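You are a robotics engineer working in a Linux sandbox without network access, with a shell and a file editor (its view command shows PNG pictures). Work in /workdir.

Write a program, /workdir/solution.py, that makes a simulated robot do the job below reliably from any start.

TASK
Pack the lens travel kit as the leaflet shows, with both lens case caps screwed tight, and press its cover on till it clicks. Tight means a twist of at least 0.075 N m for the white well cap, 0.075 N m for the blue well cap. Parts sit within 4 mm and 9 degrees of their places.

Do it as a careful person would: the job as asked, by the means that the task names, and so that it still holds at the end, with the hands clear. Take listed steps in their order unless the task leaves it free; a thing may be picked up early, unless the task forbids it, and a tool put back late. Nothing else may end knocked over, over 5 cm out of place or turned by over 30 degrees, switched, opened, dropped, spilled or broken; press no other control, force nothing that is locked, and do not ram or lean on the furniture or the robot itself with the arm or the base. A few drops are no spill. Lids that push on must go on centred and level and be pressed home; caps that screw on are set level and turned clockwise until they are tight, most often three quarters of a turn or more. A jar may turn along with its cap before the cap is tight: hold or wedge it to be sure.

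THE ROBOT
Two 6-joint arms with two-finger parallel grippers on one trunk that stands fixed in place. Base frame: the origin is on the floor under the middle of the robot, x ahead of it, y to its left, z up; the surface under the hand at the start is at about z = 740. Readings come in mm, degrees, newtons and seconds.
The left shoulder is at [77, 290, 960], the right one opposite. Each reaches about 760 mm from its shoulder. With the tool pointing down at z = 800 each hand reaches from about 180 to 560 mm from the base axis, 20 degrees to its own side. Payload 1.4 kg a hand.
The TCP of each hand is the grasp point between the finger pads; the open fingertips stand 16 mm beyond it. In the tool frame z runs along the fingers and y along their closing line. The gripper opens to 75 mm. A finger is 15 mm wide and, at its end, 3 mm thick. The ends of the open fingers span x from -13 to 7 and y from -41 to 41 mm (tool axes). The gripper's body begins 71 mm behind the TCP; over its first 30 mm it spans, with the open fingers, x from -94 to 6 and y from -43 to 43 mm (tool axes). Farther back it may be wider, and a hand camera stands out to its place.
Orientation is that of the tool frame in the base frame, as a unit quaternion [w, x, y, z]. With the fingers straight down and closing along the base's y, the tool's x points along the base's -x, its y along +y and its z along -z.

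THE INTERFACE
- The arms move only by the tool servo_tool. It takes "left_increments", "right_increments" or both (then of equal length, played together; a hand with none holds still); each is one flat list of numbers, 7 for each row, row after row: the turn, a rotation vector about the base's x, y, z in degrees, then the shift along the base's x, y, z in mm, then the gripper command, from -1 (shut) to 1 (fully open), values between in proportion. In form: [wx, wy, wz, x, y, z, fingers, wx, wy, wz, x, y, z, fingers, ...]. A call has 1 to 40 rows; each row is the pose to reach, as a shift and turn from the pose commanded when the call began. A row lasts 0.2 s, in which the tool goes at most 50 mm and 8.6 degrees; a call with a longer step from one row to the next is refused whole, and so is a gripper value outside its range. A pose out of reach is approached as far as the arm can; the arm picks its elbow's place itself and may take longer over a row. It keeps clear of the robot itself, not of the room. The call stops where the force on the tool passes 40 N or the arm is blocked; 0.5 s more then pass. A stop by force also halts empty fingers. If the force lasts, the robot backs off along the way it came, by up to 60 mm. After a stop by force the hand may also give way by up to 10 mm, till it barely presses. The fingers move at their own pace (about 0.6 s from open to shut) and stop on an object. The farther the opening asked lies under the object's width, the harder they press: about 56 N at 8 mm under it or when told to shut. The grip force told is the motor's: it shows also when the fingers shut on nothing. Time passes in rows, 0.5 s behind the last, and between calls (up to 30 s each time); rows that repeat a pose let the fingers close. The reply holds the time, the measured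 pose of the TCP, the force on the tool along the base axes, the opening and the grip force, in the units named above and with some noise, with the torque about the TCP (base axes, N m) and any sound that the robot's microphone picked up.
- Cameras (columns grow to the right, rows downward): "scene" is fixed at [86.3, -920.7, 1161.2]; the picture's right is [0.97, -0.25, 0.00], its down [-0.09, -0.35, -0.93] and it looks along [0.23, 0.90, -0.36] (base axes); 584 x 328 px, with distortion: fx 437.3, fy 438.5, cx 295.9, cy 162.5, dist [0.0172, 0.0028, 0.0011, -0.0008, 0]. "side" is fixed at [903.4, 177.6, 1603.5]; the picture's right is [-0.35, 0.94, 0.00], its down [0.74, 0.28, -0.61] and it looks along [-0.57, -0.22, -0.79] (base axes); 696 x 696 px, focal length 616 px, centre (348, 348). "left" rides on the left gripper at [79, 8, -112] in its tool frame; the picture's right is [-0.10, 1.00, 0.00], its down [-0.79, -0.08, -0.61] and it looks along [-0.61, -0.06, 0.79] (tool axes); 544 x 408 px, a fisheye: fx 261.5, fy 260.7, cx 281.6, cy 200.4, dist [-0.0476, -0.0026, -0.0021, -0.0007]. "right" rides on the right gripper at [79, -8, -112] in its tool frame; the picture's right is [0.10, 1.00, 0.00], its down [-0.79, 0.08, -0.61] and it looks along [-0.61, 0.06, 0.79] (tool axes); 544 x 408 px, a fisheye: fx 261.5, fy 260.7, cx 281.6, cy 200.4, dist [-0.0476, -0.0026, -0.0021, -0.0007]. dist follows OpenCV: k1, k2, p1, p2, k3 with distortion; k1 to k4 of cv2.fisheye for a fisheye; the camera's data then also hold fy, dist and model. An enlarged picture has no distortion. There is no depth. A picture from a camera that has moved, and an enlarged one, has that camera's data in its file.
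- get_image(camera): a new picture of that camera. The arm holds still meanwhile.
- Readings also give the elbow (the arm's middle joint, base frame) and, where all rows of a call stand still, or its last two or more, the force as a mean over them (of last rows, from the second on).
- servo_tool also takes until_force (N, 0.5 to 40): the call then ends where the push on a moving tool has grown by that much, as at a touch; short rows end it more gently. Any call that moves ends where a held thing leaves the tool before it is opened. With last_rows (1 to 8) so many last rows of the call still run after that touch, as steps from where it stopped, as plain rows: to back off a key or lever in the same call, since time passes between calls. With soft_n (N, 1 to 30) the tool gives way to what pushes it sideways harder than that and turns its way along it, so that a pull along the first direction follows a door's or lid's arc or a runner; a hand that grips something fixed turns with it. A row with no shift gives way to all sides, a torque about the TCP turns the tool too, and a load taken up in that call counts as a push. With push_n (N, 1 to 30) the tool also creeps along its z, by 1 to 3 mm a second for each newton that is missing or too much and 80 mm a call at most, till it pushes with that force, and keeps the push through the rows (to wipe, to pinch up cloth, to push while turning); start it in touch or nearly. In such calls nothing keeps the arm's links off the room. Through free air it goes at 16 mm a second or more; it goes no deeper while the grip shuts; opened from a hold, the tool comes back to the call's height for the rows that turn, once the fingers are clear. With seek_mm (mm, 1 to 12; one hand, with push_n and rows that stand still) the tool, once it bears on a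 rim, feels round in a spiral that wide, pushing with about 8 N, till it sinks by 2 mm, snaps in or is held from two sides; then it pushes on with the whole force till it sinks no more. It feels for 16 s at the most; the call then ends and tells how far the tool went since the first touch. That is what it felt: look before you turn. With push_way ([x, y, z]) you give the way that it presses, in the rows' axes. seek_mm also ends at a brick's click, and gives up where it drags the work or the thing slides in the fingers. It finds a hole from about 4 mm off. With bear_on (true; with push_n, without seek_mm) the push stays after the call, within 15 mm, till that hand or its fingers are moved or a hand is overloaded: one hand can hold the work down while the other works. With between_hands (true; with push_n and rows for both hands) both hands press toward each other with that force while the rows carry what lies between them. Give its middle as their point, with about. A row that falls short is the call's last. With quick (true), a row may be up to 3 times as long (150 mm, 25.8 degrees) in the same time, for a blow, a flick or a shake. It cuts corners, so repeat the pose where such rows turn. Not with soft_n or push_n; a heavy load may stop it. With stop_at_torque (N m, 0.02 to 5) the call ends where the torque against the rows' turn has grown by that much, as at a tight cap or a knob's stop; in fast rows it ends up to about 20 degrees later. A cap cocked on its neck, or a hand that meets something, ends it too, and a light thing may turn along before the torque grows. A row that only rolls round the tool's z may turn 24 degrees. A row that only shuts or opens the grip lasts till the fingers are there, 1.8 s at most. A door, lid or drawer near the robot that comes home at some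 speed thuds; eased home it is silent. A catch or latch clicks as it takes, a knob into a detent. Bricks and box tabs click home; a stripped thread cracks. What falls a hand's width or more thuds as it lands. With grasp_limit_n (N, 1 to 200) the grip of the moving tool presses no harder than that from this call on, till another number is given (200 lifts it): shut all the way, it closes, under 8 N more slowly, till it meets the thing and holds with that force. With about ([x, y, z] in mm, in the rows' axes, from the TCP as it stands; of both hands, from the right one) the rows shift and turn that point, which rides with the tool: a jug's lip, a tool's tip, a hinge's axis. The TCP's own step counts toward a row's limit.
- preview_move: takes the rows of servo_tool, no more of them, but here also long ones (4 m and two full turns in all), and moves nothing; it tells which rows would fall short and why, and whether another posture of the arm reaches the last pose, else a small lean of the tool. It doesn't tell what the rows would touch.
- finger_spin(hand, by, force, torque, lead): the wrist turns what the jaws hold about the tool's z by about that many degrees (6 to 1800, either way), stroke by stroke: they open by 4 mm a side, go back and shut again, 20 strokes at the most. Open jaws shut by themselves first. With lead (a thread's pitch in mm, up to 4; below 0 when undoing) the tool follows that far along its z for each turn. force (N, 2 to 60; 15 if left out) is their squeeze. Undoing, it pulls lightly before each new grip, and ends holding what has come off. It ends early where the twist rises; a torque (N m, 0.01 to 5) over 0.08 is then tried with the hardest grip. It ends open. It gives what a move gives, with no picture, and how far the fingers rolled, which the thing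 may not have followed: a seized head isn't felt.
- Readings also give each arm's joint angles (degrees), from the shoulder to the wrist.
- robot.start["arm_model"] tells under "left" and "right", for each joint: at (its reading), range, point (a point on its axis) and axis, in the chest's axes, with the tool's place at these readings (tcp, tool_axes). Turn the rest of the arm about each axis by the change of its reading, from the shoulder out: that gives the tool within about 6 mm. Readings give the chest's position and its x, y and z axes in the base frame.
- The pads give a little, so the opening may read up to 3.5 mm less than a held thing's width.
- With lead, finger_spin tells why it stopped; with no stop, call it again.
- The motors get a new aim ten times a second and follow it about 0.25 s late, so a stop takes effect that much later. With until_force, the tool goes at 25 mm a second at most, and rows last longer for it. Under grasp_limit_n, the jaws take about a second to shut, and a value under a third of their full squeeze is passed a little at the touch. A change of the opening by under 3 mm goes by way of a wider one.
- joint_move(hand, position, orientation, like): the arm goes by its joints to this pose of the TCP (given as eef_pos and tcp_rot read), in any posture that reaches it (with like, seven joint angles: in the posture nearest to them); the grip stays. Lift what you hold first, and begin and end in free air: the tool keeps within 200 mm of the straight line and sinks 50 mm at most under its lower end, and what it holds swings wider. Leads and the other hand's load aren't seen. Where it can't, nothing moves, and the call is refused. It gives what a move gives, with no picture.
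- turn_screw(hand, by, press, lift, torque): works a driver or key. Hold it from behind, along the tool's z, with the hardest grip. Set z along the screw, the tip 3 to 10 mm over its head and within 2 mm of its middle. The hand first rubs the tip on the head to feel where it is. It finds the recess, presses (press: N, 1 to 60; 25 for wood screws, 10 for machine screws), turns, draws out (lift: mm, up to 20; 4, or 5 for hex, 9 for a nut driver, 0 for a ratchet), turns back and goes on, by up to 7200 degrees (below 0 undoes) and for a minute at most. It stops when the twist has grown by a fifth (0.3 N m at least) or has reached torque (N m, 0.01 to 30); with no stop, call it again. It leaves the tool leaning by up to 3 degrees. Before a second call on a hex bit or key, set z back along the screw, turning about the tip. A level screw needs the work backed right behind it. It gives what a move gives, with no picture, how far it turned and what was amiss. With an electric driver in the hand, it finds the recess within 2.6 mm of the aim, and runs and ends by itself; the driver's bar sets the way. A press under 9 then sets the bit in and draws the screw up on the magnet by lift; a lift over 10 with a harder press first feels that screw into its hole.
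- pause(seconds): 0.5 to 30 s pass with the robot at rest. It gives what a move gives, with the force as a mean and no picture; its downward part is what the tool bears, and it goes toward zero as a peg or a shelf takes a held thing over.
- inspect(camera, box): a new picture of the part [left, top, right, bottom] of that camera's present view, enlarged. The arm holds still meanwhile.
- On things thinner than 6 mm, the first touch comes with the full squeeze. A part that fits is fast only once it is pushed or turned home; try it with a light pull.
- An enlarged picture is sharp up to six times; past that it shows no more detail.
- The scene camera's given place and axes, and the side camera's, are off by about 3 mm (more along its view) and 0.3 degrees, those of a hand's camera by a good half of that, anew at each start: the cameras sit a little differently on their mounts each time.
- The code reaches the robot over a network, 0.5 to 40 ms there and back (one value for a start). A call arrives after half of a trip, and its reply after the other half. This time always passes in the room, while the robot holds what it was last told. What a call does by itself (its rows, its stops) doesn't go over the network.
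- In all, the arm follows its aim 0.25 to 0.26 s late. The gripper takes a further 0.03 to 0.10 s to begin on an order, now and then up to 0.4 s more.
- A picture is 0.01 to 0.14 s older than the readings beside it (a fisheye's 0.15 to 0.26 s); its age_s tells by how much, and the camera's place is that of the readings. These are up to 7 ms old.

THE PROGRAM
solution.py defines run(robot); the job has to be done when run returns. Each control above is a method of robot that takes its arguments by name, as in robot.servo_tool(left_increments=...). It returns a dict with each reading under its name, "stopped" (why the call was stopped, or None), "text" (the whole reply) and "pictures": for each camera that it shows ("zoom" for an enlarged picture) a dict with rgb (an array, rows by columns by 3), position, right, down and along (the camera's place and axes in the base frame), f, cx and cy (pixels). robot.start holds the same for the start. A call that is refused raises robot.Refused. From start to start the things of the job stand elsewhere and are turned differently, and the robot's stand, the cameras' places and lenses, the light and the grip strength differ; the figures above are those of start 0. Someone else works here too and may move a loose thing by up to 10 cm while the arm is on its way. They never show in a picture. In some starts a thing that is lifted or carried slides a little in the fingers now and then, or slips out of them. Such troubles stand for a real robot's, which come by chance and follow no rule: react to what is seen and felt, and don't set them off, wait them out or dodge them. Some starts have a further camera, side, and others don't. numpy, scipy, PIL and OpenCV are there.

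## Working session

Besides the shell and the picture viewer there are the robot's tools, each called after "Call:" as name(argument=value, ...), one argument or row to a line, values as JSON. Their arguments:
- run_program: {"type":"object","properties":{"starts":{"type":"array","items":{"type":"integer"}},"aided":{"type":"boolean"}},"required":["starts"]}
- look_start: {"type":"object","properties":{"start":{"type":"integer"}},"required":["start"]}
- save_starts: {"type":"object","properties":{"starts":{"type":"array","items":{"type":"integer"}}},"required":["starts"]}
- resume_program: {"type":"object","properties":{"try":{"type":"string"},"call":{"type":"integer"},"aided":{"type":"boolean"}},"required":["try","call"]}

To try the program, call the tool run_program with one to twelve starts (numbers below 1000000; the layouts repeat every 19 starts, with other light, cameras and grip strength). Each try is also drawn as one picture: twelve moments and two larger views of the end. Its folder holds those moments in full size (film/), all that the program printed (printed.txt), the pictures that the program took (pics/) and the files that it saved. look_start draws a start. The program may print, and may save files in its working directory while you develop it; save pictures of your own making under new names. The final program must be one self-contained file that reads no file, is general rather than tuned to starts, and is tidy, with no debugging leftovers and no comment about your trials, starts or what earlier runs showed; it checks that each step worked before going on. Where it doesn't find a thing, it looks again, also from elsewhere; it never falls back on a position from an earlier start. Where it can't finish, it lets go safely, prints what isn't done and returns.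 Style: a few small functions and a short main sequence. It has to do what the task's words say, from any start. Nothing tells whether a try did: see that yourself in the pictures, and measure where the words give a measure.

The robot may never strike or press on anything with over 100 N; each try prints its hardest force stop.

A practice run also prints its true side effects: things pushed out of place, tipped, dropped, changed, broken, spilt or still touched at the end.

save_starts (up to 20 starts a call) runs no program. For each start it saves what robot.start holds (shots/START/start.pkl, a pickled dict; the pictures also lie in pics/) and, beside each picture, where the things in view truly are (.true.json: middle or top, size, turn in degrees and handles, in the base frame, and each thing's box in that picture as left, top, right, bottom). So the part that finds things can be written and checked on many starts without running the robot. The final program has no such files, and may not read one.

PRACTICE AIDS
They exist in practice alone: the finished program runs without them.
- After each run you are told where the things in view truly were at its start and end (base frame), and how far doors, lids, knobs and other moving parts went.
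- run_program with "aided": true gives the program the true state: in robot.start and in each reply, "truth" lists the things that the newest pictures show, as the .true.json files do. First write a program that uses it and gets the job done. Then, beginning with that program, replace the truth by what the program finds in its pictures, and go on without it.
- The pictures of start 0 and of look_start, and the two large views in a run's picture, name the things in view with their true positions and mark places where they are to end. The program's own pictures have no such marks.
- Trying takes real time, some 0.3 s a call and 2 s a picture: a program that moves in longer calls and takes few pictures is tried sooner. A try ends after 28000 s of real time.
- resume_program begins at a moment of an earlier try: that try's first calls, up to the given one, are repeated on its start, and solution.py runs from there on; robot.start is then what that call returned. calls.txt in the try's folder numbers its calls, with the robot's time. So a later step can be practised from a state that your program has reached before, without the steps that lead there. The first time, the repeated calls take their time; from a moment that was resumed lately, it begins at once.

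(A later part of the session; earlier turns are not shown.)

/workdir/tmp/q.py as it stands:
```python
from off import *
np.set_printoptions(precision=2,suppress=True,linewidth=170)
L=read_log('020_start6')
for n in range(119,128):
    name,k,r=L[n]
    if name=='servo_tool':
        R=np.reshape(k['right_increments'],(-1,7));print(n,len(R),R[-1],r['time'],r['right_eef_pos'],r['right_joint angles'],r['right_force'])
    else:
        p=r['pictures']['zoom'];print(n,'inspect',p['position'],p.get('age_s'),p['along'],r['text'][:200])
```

```bash
cd /workdir && cat src/p7_skills.py src/p8_main.py
```

```text
# ---------------------------------------------------------------- handling a part

TIGHT = 0.18  # N m; well over what the caps need, as the torque is only reckoned from the motors


class Errand:
    """The way of one part, from where it stands to its seat. held is its pose in the tool's frame."""

    def __init__(self, bench, part):
        self.bench, self.part, self.planner = bench, part, Planner(bench, part)
        self.hand, self.held, self.turned = None, None, 0

    @property
    def seat(self):
        return self.bench.kit.pose @ self.part.seat

    def close_on(self, width):
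        self.hand.grip(0)
        print('     gap', self.hand.gap, self.hand.reply[self.hand.side + '_grasp_force'])  #D
        if not self.part.holds[0].width - 3.5 < self.hand.gap < width + 0.5:
            self.hand.grip(self.hand.gap + 8)
            raise Trouble('the fingers missed it')

    def approach(self, grip):
        """Comes down over the part, and makes sure of its place on the way."""
        bench, part, hand, views = self.bench, self.part, grip.hand, []
        self.hand = hand
        bench.use(hand)
        hand.opening = self.planner.opening(grip.width, part.pose @ grip.reach)
        T, part.pose = part.pose, None
        for go in (hand.fly, hand.move):
            go(shift(z=42) @ T @ grip.reach)
            views.insert(0, bench.look_at(hand, part, T))
            old = T  #D
            T = stand(views, part, T, 8).pose
            print('     pre %.2f %.2f' % (stand(views[:1], part, T, 3).score, paint_share(views[0], part, T)), change(old, T), 'z %.1f' % T[2, 3])  #D
            if stand(views[:1], part, T, 3).score < 0.35 or paint_share(views[0], part, T) < 0.15:
                raise Trouble('it is not where it was')
        part.pose = T

    def pick(self, grip):
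        part, hand = self.part, self.hand
        T, part.pose = part.pose, None
        hand.settle(T @ grip.reach)
        self.close_on(grip.width)
        x, _, z = (inv(hand.pose) @ T @ grip.reach)[:3, 3]
        self.held, part.showing = shift(x, 0, z) @ inv(grip.tool), part.solids
        hand.move(shift(z=25) @ hand.pose, step=8)

    def measure(self, guess, spread, both=True):
        """Fits the part against the kit, and gives the pictures too.

        The guess is a function, since the kit and the hand are set right first.
        """
        bench, hand, other = self.bench, self.hand, self.bench.other_hand(self.hand)
        solids = [apply(guess(), corners) for corners, _ in self.part.showing]
        gripper = list(apply(hand.pose, finger_solids(hand.gap) + hand.body))
        bench.follow_kit(hand, solids)
        views = [bench.look_at(hand, self.part, guess())]
        if both and bench.sight_kit(other, solids + gripper):
            views.append(bench.look_at(other, self.part, guess(), gripper))
        starts = [(0, 3), (0, 9)] + [(-4, 3), (4, 3)] * int(self.part.size[2] > 20)
        fits = [fit(views, self.part.showing, guess() @ shift(z=z), spread, reach) for z, reach in starts]
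        seen = max(fits, key=lambda seen: seen.count - abs((seen.pose - guess())[2, 3]))
        print('     seen %.2f' % seen.support, [len(trace(v, self.part.showing, seen.pose, 1)) for v in views], change(guess(), seen.pose))  #D
        return seen, views

    def slid(self, views):
        """The best fit of the part if it has slid or swung a good way in the fingers."""
        pads, swings = self.hand.pose @ shift(z=10), ((0, 0), (-10, 0), (10, 0), (0, -14), (0, 14))
        guesses = [shift(z=-z) @ pads @ turn(*swing) @ shift(z=-10) @ self.held for swing in swings for z in (0, 7, 14)]
        return max((fit(views, self.part.showing, T, [6, 6, 3, 3, 3, 4], 6) for T in guesses), key=lambda f: f.count)

    def sight_held(self, both=True):
        """Looks how the part sits in the fingers. It shifts and swivels along the pads more easily than across them."""
        across = self.held[1, :3] ** 2
        turns = [3, 3, 3] if self.part.solids is CASE else [*(0.3 + across[:2] * min(3, self.part.size[2] / 15)), 0.1]
        spread = np.r_[turns, (2.5 if both else 1) / (1 + 3 * across ** 4)]
        seen, views = self.measure(lambda: self.hand.pose @ self.held, spread, both)
        if self.hand.gap < 2:
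            raise Trouble('it slipped out of the fingers')
        slid = self.slid(views) if len(views) > 1 else seen
        if slid.count > 1.25 * seen.count and slid.support > max(0.7, seen.support + 0.15):
            print('NOTE slid %.2f' % slid.support, change(self.hand.pose @ self.held, slid.pose).round())  #D
            seen = slid
        if seen.support > 0.4:
            self.held = inv(self.hand.pose) @ seen.pose

    def over_seat(self, height):
        """The part's pose so high over its seat; it leans a little if the arm would else be stretched."""
        tool = self.hand.eased(shift(z=height) @ self.seat @ inv(self.held), 36)
        return pose((tool @ self.held)[:3, :3], self.seat[:3, 3] + [0, 0, height])

    def sunk_below(self, T):
        """How far the part is below this pose, if it is not beside it."""
        off = (T - self.hand.pose @ self.held)[:3, 3]
        return off[2] if norm(off[:2]) < 13 else -np.inf

    def peck(self, aim, choice):
        """Lowers the part onto its seat's mouth.

        A snug part comes down leaning and a little short, so that its lowest edge drops in. It is then slid, with
        little weight on it, against the far wall and set upright. The last push is straight down, so that a bevel
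        can lead it in. choice picks one of the ways in that the hand has room for.
        """
        def tool(depth, leaning, short):
            tilt = np.degrees(np.cross([0, 0, 1], 1.4 * leaning / self.part.size))
            return aim @ shift(*-2 * short) @ shift(z=-depth) @ turn(*tilt) @ inv(self.held)

        ways = np.unique([np.r_[self.part.snug * signs, 0] for signs in itertools.product((-1, 1), repeat=2)], axis=0)
        none = np.zeros(3)
        costs = np.minimum([self.planner.cost(self.hand, tool(0, way, none), self.hand.gap, 0, 8) for way in ways], 1e3)
        way = short = ways[costs.argsort()[choice % np.sum(costs < costs.min() + 5)]]
        stages = [(-8, way, short, none, 0), (4, way, short, none, 1)]
        for along in [along for along in np.diag(way)[::-1] if along.any()]:
            short = short - along
            push = 1.4 * (way - short + along)
            stages += [(4, way, short, push, 1), (1, way, short, push, 0.3), (1, way, short, push, 0.3)]
        stages += [(6, way, none, 2.8 * unit(way), 2), (6, none, none, 1.5 * unit(way), 2.5), (7, none, none, none, 4)]
        self.hand.play_out(*(self.hand.pushing(tool(*stage), aim[:3, :3] @ (push - [0, 0, down]))
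                             for *stage, push, down in stages), step=3.5)
        print('     peck', way[:2], (inv(self.seat) @ aim)[:2, 3], change(np.eye(4), inv(self.seat) @ self.hand.pose @ self.held))  #D

    def carry(self):
        """Brings the part high over its seat, and follows if the kit is moved meanwhile."""
        for _ in range(3):
            before = self.seat
            self.hand.fly(self.seat @ inv(self.held), 945 if self.part.solids is HANDLE else CRUISE)
            self.sight_held(both=False)
            if norm((self.seat - before)[:3, 3]) < 10:
                return

    def insert(self):
        """Measures the part just over its seat, feels for the mouth in a widening spiral and pushes the part home."""
        hand = self.hand
        depth = -self.part.seat[2, 3] if self.part.seat[2, 3] < 0 else 9
        hand.move(self.over_seat(depth + 60) @ inv(self.held))
        for choice, repeat in itertools.product(range(10), (False, True)):
            hand.move(*(self.over_seat(depth + z) @ inv(self.held) for z in (25, 8)), step=12)
            hand.rest()
            if not repeat:
                self.sight_held()
                aside = apply(turn(z=137 * choice), [0.85 * math.sqrt(choice), 0, 0])
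            mouth = self.over_seat(depth)
            self.peck(shift(*aside) @ mouth, choice)
            if self.sunk_below(mouth) > np.clip(depth / 2, 4, 7):
                hand.play_out(hand.pushing(self.over_seat(-1) @ inv(self.held), [0, 0, -3]), step=4)
                print('     home', change(np.eye(4), inv(self.seat) @ hand.pose @ self.held))  #D
                if self.sunk_below(self.seat) > -max(4.5, 0.4 * depth):
                    return
            miss = aside + (mouth - hand.pose @ self.held)[:3, 3]
            aside[:2] += np.clip(miss[:2] / 2, -2, 2)
            hand.move(shift(z=5 + miss[2]) @ hand.pose, step=6)
        raise Trouble('it would not go in')

    def let_go(self):
        hand = self.hand
        hand.send(hand.path([shift(z=-3) @ hand.reading], 10))
        hand.grip(self.planner.opening(hand.gap + 1, hand.pose))
        hand.move(shift(z=40) @ hand.pose, step=10)

    def regrip(self):
        """Grips the part anew in its seat, where a hand has the longest clockwise stroke ahead of it."""
        bench, planner = self.bench, self.planner
        self.let_go()
        bench.follow_kit(self.hand, self.part.hulls(self.seat))
        costs = planner.costs(self.seat, False)[:, :1]
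        strokes = np.cumprod([turned(costs, -angle) < 15 for angle in range(0, 195, 15)], axis=0).sum(0)
        costs[bench.hands.index(self.hand)] -= 3
        self.hand, tool, _, width = planner.cheapest(costs - 2 * strokes + (np.array(TILTS)[:, None] / 18) ** 2)
        height = 0 if self.hand is bench.working else CRUISE
        bench.use(self.hand)
        self.hand.opening, self.held = planner.opening(width, self.seat @ tool), inv(tool)
        self.hand.fly(shift(z=30) @ self.seat @ tool, height)
        bench.follow_kit(self.hand, self.part.hulls(self.seat))
        self.hand.settle(self.seat @ tool)
        self.close_on(width)

    def twist(self):
        """Presses the cap down and turns it clockwise; tells how far, and whether it met the set torque."""
        hand, start = self.hand, self.hand.pose
        arc = (self.seat @ turn(z=-angle) @ inv(self.seat) @ start for angle in np.arange(0, 200, 2.5))
        arc = itertools.takewhile(lambda T: self.planner.cost(hand, shift(z=3) @ T, hand.gap, 0, 0) < 20, arc)
        commands = [hand.pushing(T, [0, 0, -CAP_PRESS]) for T in arc]
        hand.play_out(*commands[:1], step=8)
        why = hand.send(commands, stop_at_torque=TIGHT)
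        return (20 - heading(hand.pose @ inv(start))) % 360 - 20, 'torque' in (why or '')

    def screw_tight(self):
        """Turns the cap, stroke by stroke, till a fresh grip meets the set torque at once."""
        for _ in range(10):
            self.regrip()
            angle, tight = self.twist()
            self.turned += angle
            print('     twist', self.hand.side, 'tilt %.0f turn %.0f' % (180 - lean(self.hand.pose), angle), tight, self.hand.gap, (inv(self.seat) @ self.hand.pose @ self.held)[:3, 3])  #D
            if tight and angle < 15:
                if self.turned < 200:
                    raise Trouble('it jammed on its neck')
                return
        raise Trouble('it did not get tight')

    def clicked(self):
        """Whether the part was heard to snap on, and has not popped off since."""
        heard = ' '.join(self.bench.sounds).split('pop')[-1]
        return 'snap' in heard or 'click' in heard

    def press_home(self):
        """Presses on the cover, harder each time, till it has clicked."""
        if self.hand.opening:
            self.regrip()
        hand, T = self.hand, self.hand.pose
        for force in (12, 18, 25):
            hand.send(hand.path([hand.pushing(T, [0, 0, -force])] * 2, 6))
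            if self.clicked():
                return
        raise Trouble('it did not click')

    def check_seated(self):
        """Looks, if need be from several sides, whether the part sits in its place, and notes where it stands."""
        part, hand = self.part, self.hand
        part.showing = sunk(part.solids, -part.seat[2, 3])
        for place in self.bench.kit_stations(hand):
            seen, _ = self.measure(lambda: self.seat, [2, 2, 0.5, 1, 1, 3])
            off = change(self.seat, seen.pose)
            if seen.support > 0.3:
                part.pose, part.packed = seen.pose, norm(off[:3]) < 8 and norm(off[3:]) < 4
            if part.packed:
                return
            hand.fly(station(hand, *place))
        part.inserted = part.fastening is not None
        raise Trouble('it does not sit in its place')

    def set_down(self, T):
        self.hand.fly(T @ inv(self.held))
        self.hand.move(*(shift(z=z) @ T @ inv(self.held) for z in (20, -5)), step=8)
        self.let_go()

    def deliver(self):
        """Takes the part into its seat, or to a stopover."""
        part = self.part
        for _ in range(2):  # An awkward grip is chosen anew after the close look.
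            cost, grip, stopover = self.planner.plan()
            print('==', part.name, REC.n, grip.hand.side, 'cost %.1f width %d tilt %.0f z %.0f' % (cost, grip.width, 180 - lean(grip.tool), grip.tool[2, 3]), part.pose[:3, 3], 'HOP' * (stopover is not None))  #D
            if cost > 1000:
                part.pose = None
                raise Trouble('no hand gets at it')
            self.approach(grip)
            if cost < 8:
                break
        self.pick(grip)
        if stopover is not None:
            return self.set_down(stopover)
        part.seat = self.planner.best_seat(grip, self.held)
        self.bench.sounds.clear()
        self.carry()
        self.insert()
        part.inserted = True

    def finish(self):
        """Makes the inserted part fast, lets go of it and checks it."""
        if self.part.fastening == 'thread':
            self.screw_tight()
        if self.part.fastening == 'click':
            self.press_home()
        self.let_go()
        if self.part.fastening == 'click' and not self.clicked():
            raise Trouble('it popped off again')
        self.check_seated()


def back_off(hand):
    """Lowers what the hand may hold till it rests, lets go and rises."""
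    if hand.opening == 0 and hand.gap > 2:
        for _ in range(25):
            if hand.send(hand.path([shift(z=-8) @ hand.command], 8)) or (hand.reading - hand.command)[2, 3] > 6:
                break
    hand.grip(max(hand.opening, hand.gap + 8))
    hand.send(hand.path([hand.pushing(hand.eased(shift(z=60) @ hand.pose))], 10))


def pack(bench, part):
    for _ in range(5):
        try:
            if not part.inserted:
                bench.find(part)
                share_out(bench, part.name)
                errand = Errand(bench, part)
                errand.deliver()
            if part.inserted:
                errand.finish()
        except Trouble as trouble:
            print(f'The {part.name}: {trouble}.')
            print('TROUBLE', REC.n)  #D
            part.failures.append((bench.working, bench.working.pose))
            back_off(bench.working)
        if part.packed:
            return
    raise Trouble(f'the {part.name} could not be packed')


def run(robot):
    bench = Bench(robot)
    try:
        bench.survey()
        for part in bench.parts:
            pack(bench, part)
        bench.use(None)
        print('The kit is packed and its cover has clicked on.')
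    except (Trouble, robot.Refused) as trouble:
        back_off(bench.working)
        print(f'Stopped: {trouble}. Not done:', ', '.join(part.name for part in bench.parts if not part.packed))
```

```bash
cd /workdir && cat src/p4_hand.py; cat q.py; cat t9.py; cat st.py
```

```text
# ---------------------------------------------------------------- moving

CRUISE = 905


class Hand:
    """One arm with its gripper and camera. Its poses are true ones, as far as the arm's errors are known."""

    def __init__(self, robot, side, sounds):
        self.robot, self.side, self.sign = robot, side, 1 if side == 'left' else -1
        self.base, self.body = np.array([60.0, 300 * self.sign, 960]), gripper_solids(self.sign)
        self.errors, self.drift, self.white = ERROR_MEAN, np.eye(4), np.full(3, 170.0)
        self.q, self.play, self.sounds = np.zeros(6), 0, sounds
        self.note(robot.start)
        self.command, self.stopped, self.opening = self.reading, True, 75
        self.lens = robot.start['pictures'][side]
        self.mount, self.mount_error = inv(self.reading) @ camera_pose(self.lens), np.eye(4)

    def note(self, reply):
        w, x, y, z = reply[self.side + '_tcp_rot']
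        self.reading = pose(Rotation.from_quat([x, y, z, w]).as_matrix(), reply[self.side + '_eef_pos'])
        q = joints(self.base, self.reading)
        self.play = np.clip(self.play + (q[0] - self.q[0]) / 0.15, -1, 1)
        self.q, self.gap, self.reply, self.still = q, reply[self.side + '_finger_gap'], reply, False
        self.sounds.append(reply.get('heard') or '')

    def pose_at(self, q, play):
        return self.drift @ true_pose(self.base, q, play, self.errors)

    @property
    def pose(self):
        return self.pose_at(self.q, self.play)

    @property
    def camera(self):
        return self.mount_error @ self.mount

    def reading_for(self, T):
        reading = T
        for _ in range(3):
            q = joints(self.base, reading)
            reading = T @ inv(self.pose_at(q, self.play)) @ forward(self.base, q)
        return reading

    def pushing(self, T, force=(0, 0, 0)):
        """The command under which the soft joints make the tool, held up at pose T, push with this force."""
        reading = self.reading_for(T)
        q = joints(self.base, reading)
        levers = np.array([(forward(self.base, q + d) - forward(self.base, q))[:3, 3] for d in np.eye(6)])
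        torques = np.degrees(levers @ force) / 1000
        return forward(self.base, np.clip(q + np.degrees(torques / STIFFNESS), JOINT_LOW, JOINT_HIGH))

    def posture(self, T):
        """By how many degrees the joints stay within their limits at pose T, and the elbow's angle there."""
        q = joints(self.base, T)
        if -8 < leeway(q) < 40:
            q = joints(self.base, self.reading_for(T))
        return min(leeway(q), INWARD_SWING + self.sign * q[0]), q[2]

    def eased(self, T, elbow=0):
        """T, with the tool leaning outwards as far as the arm needs to reach it with its elbow so bent."""
        swing = math.radians(joints(self.base, T)[0])
        leaning = (changed(T, [a * math.sin(swing), -a * math.cos(swing), 0, 0, 0, 0]) for a in range(60))
        return next((U for U in leaning if np.greater(self.posture(U), (0, elbow)).all()), T)

    def send(self, commands, **options):
        """Plays these commanded poses; tells why the arm stopped, if it did."""
        for i in range(0, len(commands), 40):
            rows = [[*change(self.command, T), self.opening / 37.5 - 1] for T in commands[i:i + 40]]
            self.note(self.robot.servo_tool(**{self.side + '_increments': np.ravel(rows).tolist()}, **options))
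            if self.reply['stopped'] or 'out of reach' in self.reply['text']:
                self.command, self.stopped = self.reading, True
                return self.reply['stopped'] or 'out of reach'
            self.command = commands[i:i + 40][-1]
        return None

    def between(self, A, B, t):
        """A pose on the straight way from A to B, as far as the arm's reach and its wrist allow."""
        qa, qb = joints(self.base, A), joints(self.base, B)
        T = pose(forward(self.base, qa + t * (qb - qa))[:3, :3], (A + t * (B - A))[:3, 3])
        drawn_in = (shift(*d * unit(self.base[:2] - T[:2, 3])) @ T for d in range(100))
        return next((U for U in drawn_in if joints(self.base, U)[2] > min(qa[2], qb[2], 40) - 2), T)

    def path(self, commands, step):
        """Rows through these commanded poses. The shoulder and elbow slow down early, or they overshoot and stick."""
        rows, ts = [], np.linspace(0, 1, 25)
        for A, B in zip([self.command] + commands, commands):
            line = [self.between(A, B, t) for t in ts]
            moves = np.array([change(*pair) for pair in zip(line, line[1:])])
            swings = abs(np.diff([joints(self.base, T)[1:3] / [1, 2] for T in line], axis=0)).max(1)
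            ahead = np.cumsum(swings[::-1])[::-1] - swings / 2
            paces = [norm(moves[:, :3]) / 7.8, norm(moves[:, 3:]) / step, swings / np.minimum(0.4 + 0.45 * ahead, 5)]
            run = np.r_[0, np.cumsum(np.max(paces, axis=0) + 1e-6)]
            rows += [self.between(A, B, t) for t in np.interp(np.linspace(0, run[-1], int(run[-1]) + 2), run, ts)[1:]]
        return rows

    def play_out(self, *commands, step):
        why = self.send(self.path(list(commands), step))
        if why:
            raise Trouble(f'the {self.side} arm was stopped: {why}')

    def move(self, *poses, step=35, elbow=0):
        self.play_out(*(self.pushing(self.eased(self.eased(T, elbow))) for T in poses), step=step)

    def rest(self):
        """Waits in free air till the arm is still. Where it rests tells the robot's own command, which stops shift."""
        for _ in range(0 if self.still else 5):
            before = self.reading
            self.note(self.robot.pause(seconds=0.5))
            if norm((self.reading - before)[:3, 3]) < 1.2:
                print('     rest', self.side, change(self.command, self.reading), 'e %.0f' % self.q[2])  #D
                off = change(self.command, self.reading)
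                self.command = changed(self.command, off if self.stopped else off / max(2, norm(off[3:]) / 4))
                self.still, self.stopped = True, False
                return

    def fly(self, T, height=CRUISE):
        """Goes up and across, to above T."""
        self.drift = np.eye(4)
        for _ in range(2):
            self.move(*(shift(z=max(0, height - end[2, 3])) @ end for end in (self.pose, T)), step=40, elbow=38)
            self.rest()
            if norm((self.pose - T)[:2, 3]) < 9:
                return

    def settle(self, T):
        """Comes down to T, again and again till the joints' friction is made up for."""
        aim = shift(z=-1.5) @ T
        for tries in range(7):
            self.move(shift(z=18) @ aim, aim, aim, step=10)
            miss = (T - self.pose)[:3, 3]
            print('     settle', miss, 'e %.0f' % self.q[2])  #D
            if norm(miss) < 1.9 + 0.2 * tries:
                return
            aim = shift(*np.clip(miss * max(0.7 - 0.15 * tries, 0.4), -5, 5)) @ aim
        if norm(miss) > 5:
            raise Trouble(f'something is in the way of the {self.side} hand')

    def grip(self, opening):
        self.opening = min(opening, 75)
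        self.send([self.command] * 2)

    def look(self, points=None):
        """A picture of the room about these points, or a wide one."""
        self.rest()
        box = [110, 40, 454, 70]
        if points is not None:
            c = apply(inv(self.pose @ self.camera), points).reshape(-1, 3)
            flat = np.clip(c[:, :2] / np.maximum(c[:, 2:], 1), -1.6, 1.6)
            middle = np.clip((flat.min(0) + flat.max(0)) / 2, -0.9, 0.9)
            half = np.clip(abs(flat - middle).max(), 0.18, 1.1)
            (left, top), (right, bottom) = fisheye(self.lens, middle + [[-half, 0], [half, 0]])
            row, left = int(np.clip((top + bottom) / 2, 10, 398)), int(np.clip(left, 0, 500))
            box = [left, row - 10, int(np.clip(right, left + 40, 544)), row + 10]
        picture = self.robot.inspect(camera=self.side, box=box)['pictures']['zoom']
        self.reading = camera_pose(picture) @ inv(self.mount)
        self.q = joints(self.base, self.reading)
        return View(self, picture)

    def sight_fingers(self, views):
        """Learns how the camera sits on the gripper, from pictures that show the open fingers."""
        for view in views:
            view.pose = self.mount
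            view.free[:] = 0
            view.free[:int(view.project([6, 0, -22])[1])] = 1
        fingers = [(solid, 'dark') for solid in finger_solids(75)]
        self.mount_error = inv(fit(views, fingers, np.eye(4), [0.01, 0.01, 0.01, 1.5, 1.5, 2]).pose)


def camera_pose(picture):
    axes = np.array([picture['right'], picture['down'], picture['along']]).T
    return pose(Rotation.from_matrix(axes).as_matrix(), picture['position'])


def fisheye(lens, flat):
    """The pixels that a fisheye lens gives to points on the plane at unit depth."""
    angle = np.arctan(norm(flat))[:, None]
    bent = angle * (1 + angle ** [2, 4, 6, 8] @ np.array(lens['dist']))[:, None]
    return unit(flat) * bent * [lens['f'], lens['fy']] + [lens['cx'], lens['cy']]


class Kit:
    """The kit's base. Each sight of it tells where it is and refines the arms' errors, by a Kalman filter."""

    def __init__(self, hands, T):
        self.hands = hands
        self.state = np.r_[ERROR_MEAN, ERROR_MEAN, T[:2, 3], heading(T)]
        self.covariance = np.diag(np.r_[ERROR_SPREAD, ERROR_SPREAD, 50, 50, 20] ** 2)

    @staticmethod
    def pose_of(state):
        return shift(state[-3], state[-2], PLATE) @ turn(z=state[-1])

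    @property
    def pose(self):
        return self.pose_of(self.state)

    def sight(self, view, guess):
        """Tells whether this picture shows the kit near the guess; if so, its camera's pose is set right by it."""
        seen = fit([view], KIT_BASE, guess, [3, 3, 3, 20, 20, 20], reach=3)
        if seen.support < 0.7:
            guess = match_kit(view, guess, 40, range(-9, 10, 3), (0.94, 1, 1.06)).pose
            seen = max(seen, fit([view], KIT_BASE, guess, [5, 5, 5, 30, 30, 30]), key=lambda f: f.count)
        print('     kit', view.hand.side, '%.2f' % seen.support, seen.count, change(self.pose, seen.pose))  #D
        if seen.support < 0.6 or seen.count < 90:
            return False
        self.update(view, seen)
        view.pose = self.pose @ inv(seen.pose) @ view.pose
        return True

    def whiteness(self, view):
        """The colour of the white top in a picture that has sighted the kit."""
        spots = apply(self.pose, [[x, y, 0] for x in (-98, -54, -5, 70, 98) for y in (-26, -6, 28, 68)])
        return np.percentile(sample(view.raw, view.project(spots)), 70, axis=0)

    def update(self, view, seen):
        hand, in_tool = view.hand, inv(view.tool) @ seen.pose
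        first = 23 * self.hands.index(hand)

        def miss(state):
            return change(self.pose_of(state), true_pose(hand.base, view.q, view.play, state[first:first + 23]) @ in_tool)

        now = miss(self.state)
        H = np.zeros((6, len(self.state)))
        for i in [*range(first, first + 23), -3, -2, -1]:
            H[:, i] = (now - miss(self.state + 0.01 * np.eye(len(self.state))[i])) / 0.01
        noise = seen.covariance + np.diag(np.repeat([0.08, 0.4], 3) ** 2 + (0.02 * now) ** 2)
        if now @ np.linalg.solve(H @ self.covariance @ H.T + noise, now) > 25:
            self.covariance[-3:, -3:] += np.diag(now[[3, 4, 2]] ** 2 + 1) * 10
        gain = self.covariance @ H.T @ np.linalg.inv(H @ self.covariance @ H.T + noise)
        self.state, self.covariance = self.state + gain @ now, self.covariance - gain @ H @ self.covariance
        for hand, errors in zip(self.hands, self.state[:46].reshape(2, 23)):
            hand.errors = errors


from st import *
G,F,L=state('035_start66',588)
b=L['bench'];p=L['part'];p.pose=L['T'];P=G['Planner'](b,p)
print(p.pose[:3,3],heading(p.pose),[(o.name,o.pose[:3,3].round()) for o in b.others(p) if not o.packed and o.pose[1,3]<0])
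c=P.picks()
names=['beam','col','col']+[o.name for o in b.others(p) for h in o.hulls(o.pose)]+['w']*4+['rack','floor','leaf','kit','table']
for i in np.argsort(c.ravel())[:8]:
    ix=np.unravel_index(i,c.shape);g=P.grip(ix);T=p.pose@g.reach
    cl=P.clearances(apply(T,G['finger_solids'](g.width,11)+g.hand.body));j=np.argsort(cl)[:3]
    print(c[ix].round(),p.holds[ix[1]][1::5],G['TILTS'][ix[2]],ix[3]*15,np.round(g.hand.posture(T)),joints(g.hand.base,T).round(),[(names[k],cl[k].round(1)) for k in j])
print(b.tray[:3,3])
from off import *
LAY={**pickle.load(open('tmp/layA.pkl','rb')),**pickle.load(open('tmp/layB.pkl','rb'))}
def bench(st):
    b=Bench(Fake(pickle.load(open(f'shots/{st}/start.pkl','rb'))));D=LAY[st]
    b.kit=Kit(b.hands,np.eye(4));b.kit.state=D['kit']
    for h in b.hands: i=D['order'].index(h.side);h.errors=D['kit'][23*i:23*i+23]
    for p,T in zip(b.parts+b.spares,D['poses']): p.pose=T
    if b.parts[-1].pose is None: b.parts[-1].pose=shift(585,245,744)@turn(z=-90)
    import off;f=off.fit;off.fit=lambda v,s,g,*a:Fit(g,0,0,0)
    import io,contextlib
    with contextlib.redirect_stdout(io.StringIO()): b.find_tray([])
    off.fit=f;return b
def tell(g): return '%s w%d t%d z%d'%(g.hand.side[0],g.width,180-lean(g.tool)+.5,g.tool[2,3])
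if __name__=='__main__':
  for st in map(int,sys.argv[1:]):
    b=bench(st);o=[];t0=time.time()
    for p in b.parts:
        if p.pose is None: o.append(p.name+' missing');continue
        al=[x for x in b.parts if x.name==p.name and not x.packed and x.pose is not None]
        if len(al)>1: share_out(b,p.name)
        for k in range(3):
            P=Planner(b,p);c,g,s=P.plan()
            e=(g.hand.posture(p.pose@g.tool)[1],g.hand.posture(b.kit.pose@P.best_seat(g,inv(g.tool))@g.tool)[1])
            if c>14 or lean(g.tool)<130 or s is not None or min(e)<38: o.append('%s c%.0f %s e%.0f/%.0f %s'%(p.name[:8],c,tell(g),*e,'' if s is None else 'HOP %s'%s[:2,3].round()))
            if s is None: break
            p.pose=s
        p.seat=P.best_seat(g,inv(g.tool));p.pose=b.kit.pose@p.seat;p.packed=True
    print(st,*o,'t%.0f'%(time.time()-t0),sep='; ')
# state(run,N) -> locals of the run's own solution at call N
from rp import *
import off
def state(run,N):
    LOC={}
    class Stop(Done):
        def __init__(s):
            f=sys._getframe();fr=[]
            while f: fr.append(f);f=f.f_back
            for f in fr[::-1]:
                if f.f_code.co_filename=='sol': LOC.update(f.f_locals)
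    off.Done=Stop
    G,F=replay(run,N);return G,F,LOC
```

```bash
cd /workdir && cat src/p3_vision.py; cat dev.py rec.py build.sh ss.sh
```

```text
# ---------------------------------------------------------------- seeing

class View:
    """An undistorted picture from a hand's camera, with the arm's readings at that time."""

    def __init__(self, hand, picture):
        self.hand, self.q, self.play, self.gap = hand, hand.q, hand.play, hand.gap
        self.raw, self.f = picture['rgb'], picture['f']
        self.centre = np.array([picture['cx'], picture['cy']]) - 0.5
        self.refresh()

    def refresh(self):
        """Takes over the hand's newest calibration and white balance."""
        self.tool = self.hand.pose_at(self.q, self.play)
        self.pose = self.tool @ self.hand.camera
        self.rgb = cv2.GaussianBlur(np.float32(self.raw / self.hand.white), (0, 0), 0.8)
        self.hide([])

    def project(self, points):
        c = apply(inv(self.pose), points)
        return np.float32(np.clip(c[..., :2] / np.maximum(c[..., 2:], 1), -9, 9) * self.f + self.centre)

    def rays(self, pixels):
        flat = (pixels - self.centre) / self.f
        return flat @ self.pose[:3, :2].T + self.pose[:3, 2]

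    def draw(self, image, points, value):
        cv2.fillConvexPoly(image, np.int32(cv2.convexHull(self.project(points)) * 8), value, shift=3)

    def hide(self, solids):
        """Marks where the fingers and these solids may be in the way."""
        self.free = np.ones(self.rgb.shape[:2], np.uint8)
        for points in [apply(self.tool, s) for s in finger_solids(self.gap)] + solids:
            if apply(inv(self.pose), points)[:, 2].min() > 5:
                self.draw(self.free, points, 0)
        self.free = cv2.erode(self.free, None, iterations=1 + int(self.f / 150), borderValue=0)


def sample(image, pixels, mode=cv2.INTER_LINEAR):
    flat = np.float32(pixels).reshape(len(pixels), -1, 2)
    values = cv2.remap(image, flat, None, mode, borderMode=cv2.BORDER_REPLICATE)
    return values.reshape(pixels.shape[:-1] + image.shape[2:])


def likeness(rgb, paint):
    """How well colours match a paint, from 0 to 1, and how much of its hue they hold."""
    hue, saturation, value = cv2.split(cv2.cvtColor(rgb, cv2.COLOR_RGB2HSV))
    off = abs((hue - HUES[paint] + 180) % 360 - 180)
    chroma = saturation * value
    return ramp(off, 22, 11) * ramp(saturation, 0.17, 0.33) * ramp(chroma, 0.02, 0.05), chroma * ramp(off, 50, 0)


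def outline(view, solids, T):
    """Points of the thing at pose T where one paint visibly ends, their normals in the picture, and that paint."""
    labels = np.zeros(view.free.shape, np.uint8)
    points, normals, owners = [], [], []
    for corners, paint in solids:
        view.draw(labels, apply(T, corners), PAINTS.index(paint))
        pixels = view.project(apply(T, corners))
        hull = cv2.convexHull(pixels, returnPoints=False)[:, 0]
        loop = np.r_[hull, hull[0]]
        sides = np.diff(pixels[loop], axis=0)
        run = np.r_[0, np.cumsum(norm(sides) + 1e-6)]
        count = int(np.clip(run[-1] / 3, 8, 120))
        along = (np.arange(count) + 0.5) * run[-1] / count
        points.append(np.array([np.interp(along, run, c) for c in corners[loop].T]).T)
        normals.append(unit(sides[np.searchsorted(run, along) - 1, ::-1]) * [1, -1])
        owners.append(np.full(count, PAINTS.index(paint)))
    points, normals, owners = map(np.concatenate, (points, normals, owners))
    pixels = view.project(apply(T, points))
    inner, outer = (sample(labels, pixels + d * normals, cv2.INTER_NEAREST) for d in (-1.2, 2))
    keep = (inner == owners) & (outer != inner) & (owners * sample(view.free, pixels, cv2.INTER_NEAREST) > 0)
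    normals[outer > inner] *= -1
    return points[keep], normals[keep], np.maximum(inner, outer)[keep]


def edge_strength(view, pixels, normals, step, paint):
    """How strongly the paint ends at these pixels, going along the normals."""
    def colour(d):
        return sample(view.rgb, pixels + d * normals)
    if paint not in HUES:
        rise = colour(step).min(-1) - colour(-step).min(-1)
        return {'dark': rise, 'white': -rise, 'clear': abs(rise)}[paint]
    drop = likeness(colour(-step), paint)[1] - likeness(colour(step), paint)[1]
    return drop * likeness(colour(-step - 1.5), paint)[0] * (1 - likeness(colour(step + 3), paint)[0])


def trace(view, solids, T, reach):
    """Finds the edges within reach of the outline. Each gives a plane through the camera that its point lies on.

    Returns rows of: the point, the plane's normal and offset, a pixel's size there, and whether there is an edge.
    """
    points, normals, paints = outline(view, solids, T)
    rows = [np.zeros((0, 9))]
    for paint in set(paints):
        X, n = points[paints == paint], normals[paints == paint]
        pixels = view.project(apply(T, X))
        size = np.maximum(apply(inv(view.pose) @ T, X)[:, 2], 30) / view.f
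        half = np.maximum(reach / size, 2.5)[:, None, None]
        line = np.linspace(-1, 1, 25)
        strength = edge_strength(view, pixels[:, None] + half * line[:, None] * n[:, None], n[:, None],
                                 np.maximum(half / 12, 0.9), PAINTS[paint])
        best = np.clip((strength * (1 - 0.4 * line ** 2)).argmax(1), 1, 23)
        a, b, c = (strength[np.arange(len(X)), best + k] for k in (-1, 0, 1))
        peak = line[best] + np.clip((c - a) / np.maximum(4 * b - 2 * a - 2 * c, 1e-9), -1, 1) / 12
        edge = pixels + (peak * half.ravel())[:, None] * n
        plane = unit(np.cross(view.rays(edge), view.rays(edge + n[:, ::-1] * [1, -1])))
        found = b > max(0.012, (0.12 if PAINTS[paint] in HUES else 0.25) * np.percentile(b, 80))
        rows.append(np.c_[X, plane, plane @ view.pose[:3, 3], size, found])
    return np.vstack(rows)


Fit = collections.namedtuple('Fit', 'pose support count covariance')


def fit(views, solids, guess, spread, reach=5):
    """Moves a thing from its guessed pose till its outline lies on the pictures' edges.

    spread tells how well the guess is known: the turns about the thing's own axes, then the shifts along them.
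    Each picture may show the thing a little fatter or leaner, and the cameras of all but the first may be a little off.
    """
    T, flaws, axes = guess, np.zeros(4 * len(views)), block_diag(guess[:3, :3], guess[:3, :3], np.eye(4 * len(views)))
    prior = axes / np.r_[spread, 0.2, 0.001, 0.001, 0.001, [0.2, 0.5, 0.5, 0.5] * (len(views) - 1)] ** 2 @ axes.T
    for span in np.geomspace(reach, 0.7, 7):
        traces = [trace(view, solids, T, span) for view in views]
        edges = [rows[rows[:, 8] > 0] for rows in traces]
        X, plane, offset, size = np.split(np.vstack(edges)[:, :8], [3, 6, 7], axis=1)
        if len(X) < 12:
            return Fit(guess, 0, 0, np.eye(6) * 1e4)
        noise, by_view = np.hypot(0.3 * size[:, 0], 0.06), block_diag(*(rows[:, [8, 3, 4, 5]] for rows in edges))
        for _ in range(4):
            P = apply(T, X)
            miss = offset[:, 0] - by_view @ flaws - (P * plane).sum(1)
            scale = noise * max(1, 2 * np.median(abs(miss) / noise))
            weight = min(1, 30 * len(views) / len(X)) / (scale + miss ** 2 / scale / 2) ** 2
            J = np.c_[np.radians(np.cross(P - T[:3, 3], plane)), plane, by_view]
            H = J.T * weight @ J + prior
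            step = np.linalg.solve(H, J.T @ (weight * miss) + prior @ np.r_[change(T, guess), -flaws])
            T, flaws = changed(T, step[:6]), flaws + step[6:]
    count = int((abs(miss) < 3 * noise + 0.2).sum())
    return Fit(T, count / sum(map(len, traces)), count, np.linalg.inv(H)[:6, :6])


def match_kit(view, guess, reach, yaws, scales=(1,)):
    """The best match, and its score, of the kit's print within reach of the guess."""
    def grid(margin):
        x, y = np.meshgrid(np.arange(-101 - margin, 102 + margin, 2), np.arange(-71 - margin, 72 + margin, 2))
        return np.dstack([x, y, 0 * x])

    def detail(image):
        return cv2.GaussianBlur(image, (0, 0), 1.2) - cv2.GaussianBlur(image, (0, 0), 5)

    pattern = np.ones((72, 102), np.float32)
    for corners, _ in KIT_PRINT:
        cv2.fillConvexPoly(pattern, cv2.convexHull(np.int32((corners[:, :2] + [101, 71]) * 4)), 0, shift=3)
    pattern, grey, field, matches = detail(pattern), view.rgb.min(-1), grid(reach), []
    for yaw, scale in itertools.product(yaws, scales):
        T = shift(*(scale - 1) * (guess - view.pose)[:3, 3]) @ guess @ turn(z=yaw)
        scores = cv2.matchTemplate(detail(sample(grey, view.project(apply(T, field)))), pattern, cv2.TM_CCOEFF_NORMED)
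        _, score, _, (i, j) = cv2.minMaxLoc(scores)
        matches.append(Find(score, T @ shift(2 * i - reach, 2 * j - reach)))
    return surest(matches)


def paint_share(view, part, T):
    """The share of the part's painted faces, at pose T, that show that paint. A white cap has to show its letter."""
    if part.paint == 'white':
        letter, rim = (sample(view.rgb, view.project(apply(T, lathe(*((r, 11) for r in radii)))))
                       for radii in ((1, 2.5, 4, 5.5), (10.5, 12.5)))
        white, ink = np.median(rim.max(1)), letter.max(1).min()
        return ramp(ink / white, 0.93, 0.8) * ramp(np.mean(rim.min(1) > min(0.75 * white, 2 * ink)), 0.7, 1)
    mask = np.zeros_like(view.free)
    for corners, paint in part.showing:
        view.draw(mask, apply(T, corners), int(paint == part.paint))
    colours = view.rgb[cv2.erode(mask, None) & view.free > 0]
    return likeness(colours[None], part.paint)[0].mean() if len(colours) else 0


def ground_share(views, part, T):
    """The share of the ground about a part at pose T that is grey, or dark where it has to be a rack."""
    ring = apply(T, lathe((part.size[0] / 2 + 10, 12 * part.racked)))
    colours = np.vstack([sample(view.rgb, view.project(ring)) for view in views])
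    light = colours.max(1)
    return np.mean((np.ptp(colours, axis=1) < 0.04 + 0.12 * light) & (light < (0.55 if part.racked else 9)))


def paint_spots(views, paint, height, middle, reach):
    """The places at this height, within reach of middle, where the pictures agree on a small patch of a paint."""
    x, y = np.meshgrid(*(np.arange(m - r, m + r, 2.5) for m, r in zip(middle, reach)))
    field, votes, voters = np.dstack([x, y, 0 * x + height]), 0, 0.3
    for view in views:
        pixels = view.project(field)
        if paint in HUES:
            seen = sample(likeness(view.rgb, paint)[0], pixels)
            patch = cv2.GaussianBlur(seen, (0, 0), 2) - cv2.GaussianBlur(seen, (0, 0), 12)
        else:
            seen = cv2.medianBlur(sample(np.log(view.rgb.min(-1) + 0.02), pixels), 5)
            patch = cv2.morphologyEx(seen, cv2.MORPH_TOPHAT, np.ones((17, 17)))
            patch = cv2.GaussianBlur(ramp(patch, 0.05, 0.25), (0, 0), 3)
            patch -= cv2.GaussianBlur(patch, (0, 0), 8)
        weight = sample(view.free, pixels, cv2.INTER_NEAREST) * ramp(norm(field - view.pose[:3, 3]), 650, 300)
        votes, voters = votes + weight * patch, voters + weight
    score = votes / voters
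    peaks = (score == cv2.dilate(score, np.ones((11, 11)))) & (score > 0.07)
    return field[peaks][np.argsort(-score[peaks])]


def views_of(views, point, count=4):
    """The nearest of the pictures that show this point."""
    showing = [view for view in views if sample(view.free, view.project([point]), cv2.INTER_NEAREST)[0]]
    return sorted(showing, key=lambda view: norm(view.pose[:3, 3] - point))[:count]


Find = collections.namedtuple('Find', 'score pose')


def surest(finds):
    return max(finds, key=lambda find: find.score)


def stand(views, part, guess, reach=6):
    """Fits a part that rests on the table, a tray or a rack near the guess."""
    seen = fit(views, part.showing, guess, [0.3, 0.3, 0.01 if part.turns is ROUND else 15, reach, reach, 2], reach)
    return Find(seen.support, seen.pose)


def rate(views, part, T):
    """How well each picture by itself bears out the part's outline, paint and ground at about pose T."""
    fits = [fit([view], part.showing, T, [0.3, 0.3, 1, 1, 1, 0.5], 3) for view in views]
    support = sum(seen.count for seen in fits) / (10 + sum(seen.count / max(seen.support, 0.1) for seen in fits))
    paint = ramp(np.mean([paint_share(view, part, T) for view in views]), 0.05, 0.25 if part.racked else 0.55)
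    return Find(support * paint * ramp(ground_share(views, part, T), 0.15, 0.4), T)


def search(views, part, middle=(515, -30), reach=(350, 600)):
    """All the places where these pictures show such a part, the surest first."""
    level = TRAY + 2 if part.racked else (TABLE + TRAY) / 2
    yaws = (-90,) if part.turns is ROUND or part.racked else range(0, 360 // len(part.turns), 20)
    length, width, _ = np.ptp([corners for corners, paint in part.solids if paint == part.paint][0], axis=0)
    slides = [x for x in range(-21, 22, 7) if abs(x) < (length - width) / 2 + 2]
    finds = []
    for spot in paint_spots(views, part.paint, level + part.core[2], middle, reach)[:14]:
        near = views_of(views, spot)
        guesses = [shift(*spot) @ turn(z=yaw) @ shift(*[x, 0, 0] - part.core) for yaw in yaws for x in slides]
        guesses.sort(key=lambda T: -sum(trace(view, part.showing, T, 4)[:, 8].sum() for view in near))
        best = surest(stand(near, part, T) for T in guesses[:4])
        if best.score > 0.2:
            finds.append(rate(near, part, stand(near, part, best.pose).pose))
    return sorted(finds, key=lambda find: -find.score)




class Enough(Exception): pass
_pack=pack;_round=Bench.look_round
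def look_round(b):
    if b.rounds>3: raise Enough('too many rounds')
    if b.rounds>b.__dict__.get('before',9): raise Enough('skip')
    _round(b)
Bench.look_round=look_round
def pack(bench,part):
    bench.before=bench.rounds
    try: _pack(bench,part)
    except (Trouble,Enough) as e:
        print('GIVEUP',e)
        if 'many' in str(e): raise Trouble('too many rounds')


import pickle, traceback, time
np.set_printoptions(precision=2,suppress=True,linewidth=170)
class Rec:
    def __init__(s,robot):
        s.r=robot; s.start=robot.start; s.Refused=robot.Refused; s.n=0; s.files=0; s.log=[('start',{},s.pack(robot.start))]
    def pack(s,r):
        return {a:({c:{d:(cv2.imencode('.png',e)[1] if d=='rgb' else e) for d,e in p.items()} for c,p in b.items()} if a=='pictures' else b) for a,b in r.items()}
    def flush(s):
        pickle.dump(s.log,open('log%02d.pkl'%s.files,'wb')); s.files+=1; s.log=[]
    def __getattr__(s,name):
        def call(**k):
            r=getattr(s.r,name)(**k); s.n+=1
            s.log.append((name,k,s.pack(r)))
            if len(s.log)>=100: s.flush()
            extra=[l for l in r['text'].split('\n') if not l.startswith(('head pan','time','left_','right_','chest','left joints allow','right joints allow','stops so far'))]
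            if extra and name not in('inspect','get_image'): print('   TEXT',s.n,name,extra)
            return r
        return call
_run=run
def run(robot):
    global REC
    REC=robot=Rec(robot);t0=time.time();err=''
    try: _run(robot)
    except Exception: err=traceback.format_exc()[-700:]
    robot.flush()
    print(err+'\n'*3000+'calls %d real %.0f cpu %.0f'%(robot.n,time.time()-t0,time.process_time()),err[-80:])
#!/bin/bash
# build.sh files... -> development build; build.sh -> final
cd /workdir
if [ -n "$1" ]; then cat src/p[0-9]_*.py "$@" > solution.py; else cat src/p[0-9]_*.py | grep -v '#D$' > solution.py; fi
python3 -m py_compile solution.py
#!/bin/bash
python3 su.py "$1" | sed -E 's/ seen0.[45][0-9]//g; s/ pre0.5[0-9]//g; s/ c1[0-9]\.[0-9]//g; s/ P[02]( |$)/\1/g; s/ \| [a-z]+@[0-9]+[lr][0-9]+ \|/ |/g; s/ \| [a-z]+@[0-9]+[lr][0-9]+ \|/ |/g;s/ \| [a-z]+@[0-9]+[lr][0-9]+ \|/ |/g;s/ \| [a-z]+@[0-9]+[lr][0-9]+ \|/ |/g;s/ \| [a-z]+@[0-9]+[lr][0-9]+ \|/ |/g; s/The kit is packed and its cover has clicked on./DONE/' | cut -c1-900
```

```bash
cd /workdir && cat off.py rp.py; time python3 q.py; grep -n "wipes" runs/035_start66/printed.txt | cut -c1-200 | head -30
```

```text
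# offline helpers
from dv import *
import time,sys,os
for _f in sorted(glob.glob('/workdir/src/p[0-9]_*.py')): exec(compile(open(_f).read(),_f,'exec'))
class Fake:
    def __init__(s,start): s.start=start
    def inspect(s,**k): return {'pictures':{'zoom':s.pic}}
def survey_views(st):
    L=pickle.load(open(f'/workdir/runs/009_start{st}/log.pkl','rb'))
    rb=Fake(pickle.load(open(f'/workdir/shots/{st}/start.pkl','rb')))
    H={s:Hand(rb,s) for s in('left','right')}; W=[];Z=[]
    for s,r,p,k in L:
        H[s].note(r); rb.pic=p; W.append(H[s].look())
        if k: rb.pic=k; Z.append(H[s].look())
    return list(H.values()),W,Z
def show(view,items,scale=1):
    im=cv2.resize(np.uint8(np.clip(view.raw/view.hand.white*215,0,255)),None,fx=scale,fy=scale,interpolation=cv2.INTER_CUBIC)
    for c in cv2.findContours(view.free,cv2.RETR_LIST,cv2.CHAIN_APPROX_SIMPLE)[0]: cv2.polylines(im,[np.int32(c*scale)],True,(255,140,0),1)
    for solids,T in items:
        X=outline(view,solids,T)[0]
        for u in (view.project(apply(T,X))+.5)*scale-.5: cv2.circle(im,(int(round(u[0])),int(round(u[1]))),1 if scale>1 else 0,(255,0,0) if solids is KIT_PRINT else (0,255,0),-1)
    return im
def sheet(ims,f,cols=4,size=None):
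    if size: ims=[cv2.resize(i,(size,size*i.shape[0]//i.shape[1]),interpolation=cv2.INTER_AREA) for i in ims]
    ims=list(ims)+[ims[0]*0]*(-len(ims)%cols)
    save(f,np.vstack([np.hstack(ims[i:i+cols]) for i in range(0,len(ims),cols)]))
class _H: pass
def shot_view(s):
    h=_H();h.q=None;h.play=0;h.gap=s['gap'];h.white=s['white'];h.mount=inv(s['tool'])@s['pose'];h.pose_at=lambda *a:s['tool'];h.side=s['side']
    return View(h,dict(rgb=s['raw'],f=s['f'],cx=s['centre'][0]+.5,cy=s['centre'][1]+.5))
def tri(V,U):
    A=np.zeros((3,3));b=np.zeros(3)
    for v,u in zip(V,U):
        if u is None: continue
        d=unit(v.rays(np.array(u,float)));P=np.eye(3)-np.outer(d,d);A+=P;b+=P@v.pose[:3,3]
    return np.linalg.solve(A,b)
def plan_view(v,T,w,h,s):
    x,y=np.meshgrid((np.arange(int(w*s))+.5)/s-w/2,h/2-(np.arange(int(h*s))+.5)/s)
    return np.uint8(np.clip(sample(v.raw,v.project(apply(T,np.dstack([x,y,0*x]))))/v.hand.white*215,0,255))
def scatter(x,y,r,size=400,ry=None,txt=''):
    ry=ry or r;im=np.full((size,size,3),255,np.uint8)
    for t in np.linspace(0,size-1,9).astype(int): im[t]=225;im[:,t]=225
    im[size//2]=150;im[:,size//2]=150
    for a,b in zip(x,y): cv2.circle(im,(int((a/r+1)*size/2),int((1-b/ry)*size/2)),2,(200,0,0),-1)
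    cv2.putText(im,'%s +-%g,%g'%(txt,r,ry),(4,14),0,.5,(0,0,0));return im
def read_pose(r, side):
    w, x, y, z = r[side + '_tcp_rot']
    return pose(Rotation.from_quat([x, y, z, w]).as_matrix(), r[side + '_eef_pos'])
def read_log(run):
    d=glob.glob(f'/workdir/runs/{run}')[0]
    return [l for f in sorted(glob.glob(d+'/log[0-9]*.pkl')) for l in pickle.load(open(f,'rb'))]
def unpack(r):
    r=dict(r)
    if 'pictures' in r: r['pictures']={c:dict(p,rgb=cv2.imdecode(p['rgb'],1)) for c,p in r['pictures'].items()}
    return r
class Done(BaseException): pass
class Replay:
    Refused=type('Refused',(Exception,),{})
    def __init__(s,run,stop=None,lenient=False): s.L=read_log(run); s.start=unpack(s.L[0][2]); s.n=0; s.stop=stop or len(s.L)-1; s.lenient=lenient
    def __getattr__(s,name):
        def call(**k):
            if s.n>=s.stop: raise Done()
            s.n+=1
            if s.L[s.n][0]!=name: print('DIVERGED at',s.n,name,s.L[s.n][0]); raise Done()
            r=unpack(s.L[s.n][2])
            if s.lenient: r['text']=''
            return r
        return call
# rp.py run a b [exp] : replays the run's own solution.py and draws the fits made between calls a and b
from off import *
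import io,contextlib
time.sleep=lambda s:None
def replay(run,stop=None,src=None,quiet=True):
    d=glob.glob(f'/workdir/runs/{run}')[0];s=open(src or d+'/solution.py').read().split('import pickle, traceback')[0]
    G={};exec(compile(s,'sol','exec'),G);R=Replay(run,stop);F=[];f0=G['fit'];G['REC']=R
    def fit2(views,solids,guess,spread,reach=5,**k):
        r=f0(views,solids,guess,spread,reach,**k)
        import copy;F.append((R.n,[copy.copy(v) for v in views],solids,guess,spread,reach,r));return r
    s0=G['search'];cf=d+'/search.pkl';C=pickle.load(open(cf,'rb')) if os.path.exists(cf) else {}
    def search2(views,part,*a):
        k=(R.n,part.name)
        if k not in C: G['fit']=f0;C[k]=[tuple(x) for x in s0(views,part,*a)];G['fit']=fit2;pickle.dump(C,open(cf,'wb'))
        return [G['Find'](*x) for x in C[k]]
    G['fit']=fit2;G['search']=search2
    try:
        with contextlib.redirect_stdout(io.StringIO() if quiet else sys.stdout): G['run'](R)
    except (Done,Exception) as e: print('end:',repr(e))
    return G,F
def draw(F,scale=1):
    ims=[]
    for n,V,solids,guess,spread,reach,r in F:
        for v in V:
            im=show(v,[(solids,r.pose)],scale);cv2.putText(im,'%d %s %.2f'%(n,v.hand.side[0],r.support),(4,24),0,.9,(255,255,0),2);ims.append(im)
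    return ims
if __name__=='__main__':
    ns=list(map(int,sys.argv[2].split(',')));G,F=replay(sys.argv[1],max(ns))
    F=[f for f in F if any(a<=f[0]<=b for a,b in zip(ns[::2],ns[1::2])) and (f[2] is G['KIT_PRINT'])==('kit' in sys.argv)]
    sheet(draw(F),'tmp/s.png',5,380)
end: Stop()
[ 791.9  -350.03  739.23] 132.07424673124407 [('tweezers tube', array([ 527., -382.,  747.])), ('wand', array([ 527., -447.,  746.])), ('solution bottle', array([ 607., -522.,  740.])), ('saline bottle', array([324., -18., 740.])), ('cleaner bottle', array([ 752., -477.,  739.])), ('drops bottle', array([ 500., -201.,  740.]))]
5603.0 (33, 45) 65 180 [22. 41.] [-4. 82. 36. -3. -1. -0.] [('w', np.float64(-6.3)), ('floor', np.float64(1.0)), ('table', np.float64(5.0))]
927215.0 (33, 45) 68 180 [27. 46.] [ -4.  80.  43. -11.  -1.  -0.] [('w', np.float64(-11.4)), ('floor', np.float64(-6.4)), ('table', np.float64(-2.8))]
7168770.0 (33, 25) 65 180 [ 7. 26.] [ 0. 93. 14. 11. 21. 11.] [('leaf', np.float64(-13.5)), ('w', np.float64(-6.1)), ('floor', np.float64(1.7))]
20981603.0 (33, 25) 68 180 [17. 36.] [ 1. 86. 31. -3. 22.  9.] [('leaf', np.float64(-14.3)), ('w', np.float64(-13.1)), ('floor', np.float64(-5.3))]
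71186480.0 (33, 45) 71 180 [32. 51.] [ -4.  79.  47. -18.  -1.  -0.] [('w', np.float64(-15.7)), ('floor', np.float64(-13.2)), ('table', np.float64(-10.6))]
710696592.0 (33, 25) 73 180 [26. 45.] [  1.  83.  41. -15.  23.   8.] [('w', np.float64(-17.7)), ('floor', np.float64(-16.5)), ('table', np.float64(-15.5))]
2228762647.0 (33, 45) 73 180 [32. 53.] [ -4.  79.  50. -22.  -1.  -0.] [('w', np.float64(-19.0)), ('floor', np.float64(-17.5)), ('table', np.float64(-15.7))]
2499305716.0 (33, 25) 71 180 [23. 42.] [  1.  84.  38. -11.  22.   8.] [('w', np.float64(-19.3)), ('leaf', np.float64(-15.0)), ('floor', np.float64(-12.1))]
[ 485.35 -371.78  740.  ]
41:  find wipes 0.77 [ 792. -350.  740.] 0.37 [ 754. -476.  746.] 0.27 [654. 560. 741.]
70:  find wipes 0.47 [ 793. -350.  742.] 0.37 [ 752. -476.  748.]
388:== wipes 583 right cost 612.1 width 33 tilt 65 z 51 [ 792.61 -350.31  741.58] HOP
393:== wipes 590 right cost 13492.1 width 33 tilt 65 z 51 [ 792.87 -349.21  738.73] HOP
394:The wipes: no hand gets at it.
415:  find wipes 0.86 [ 792. -351.  739.] 0.34 [ 755. -480.  745.]
419:== wipes 630 right cost 11564.3 width 33 tilt 65 z 51 [ 792.35 -351.08  739.42] HOP
420:The wipes: no hand gets at it.
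real	1m50.830s
user	1m48.616s
sys	0m0.778s
```

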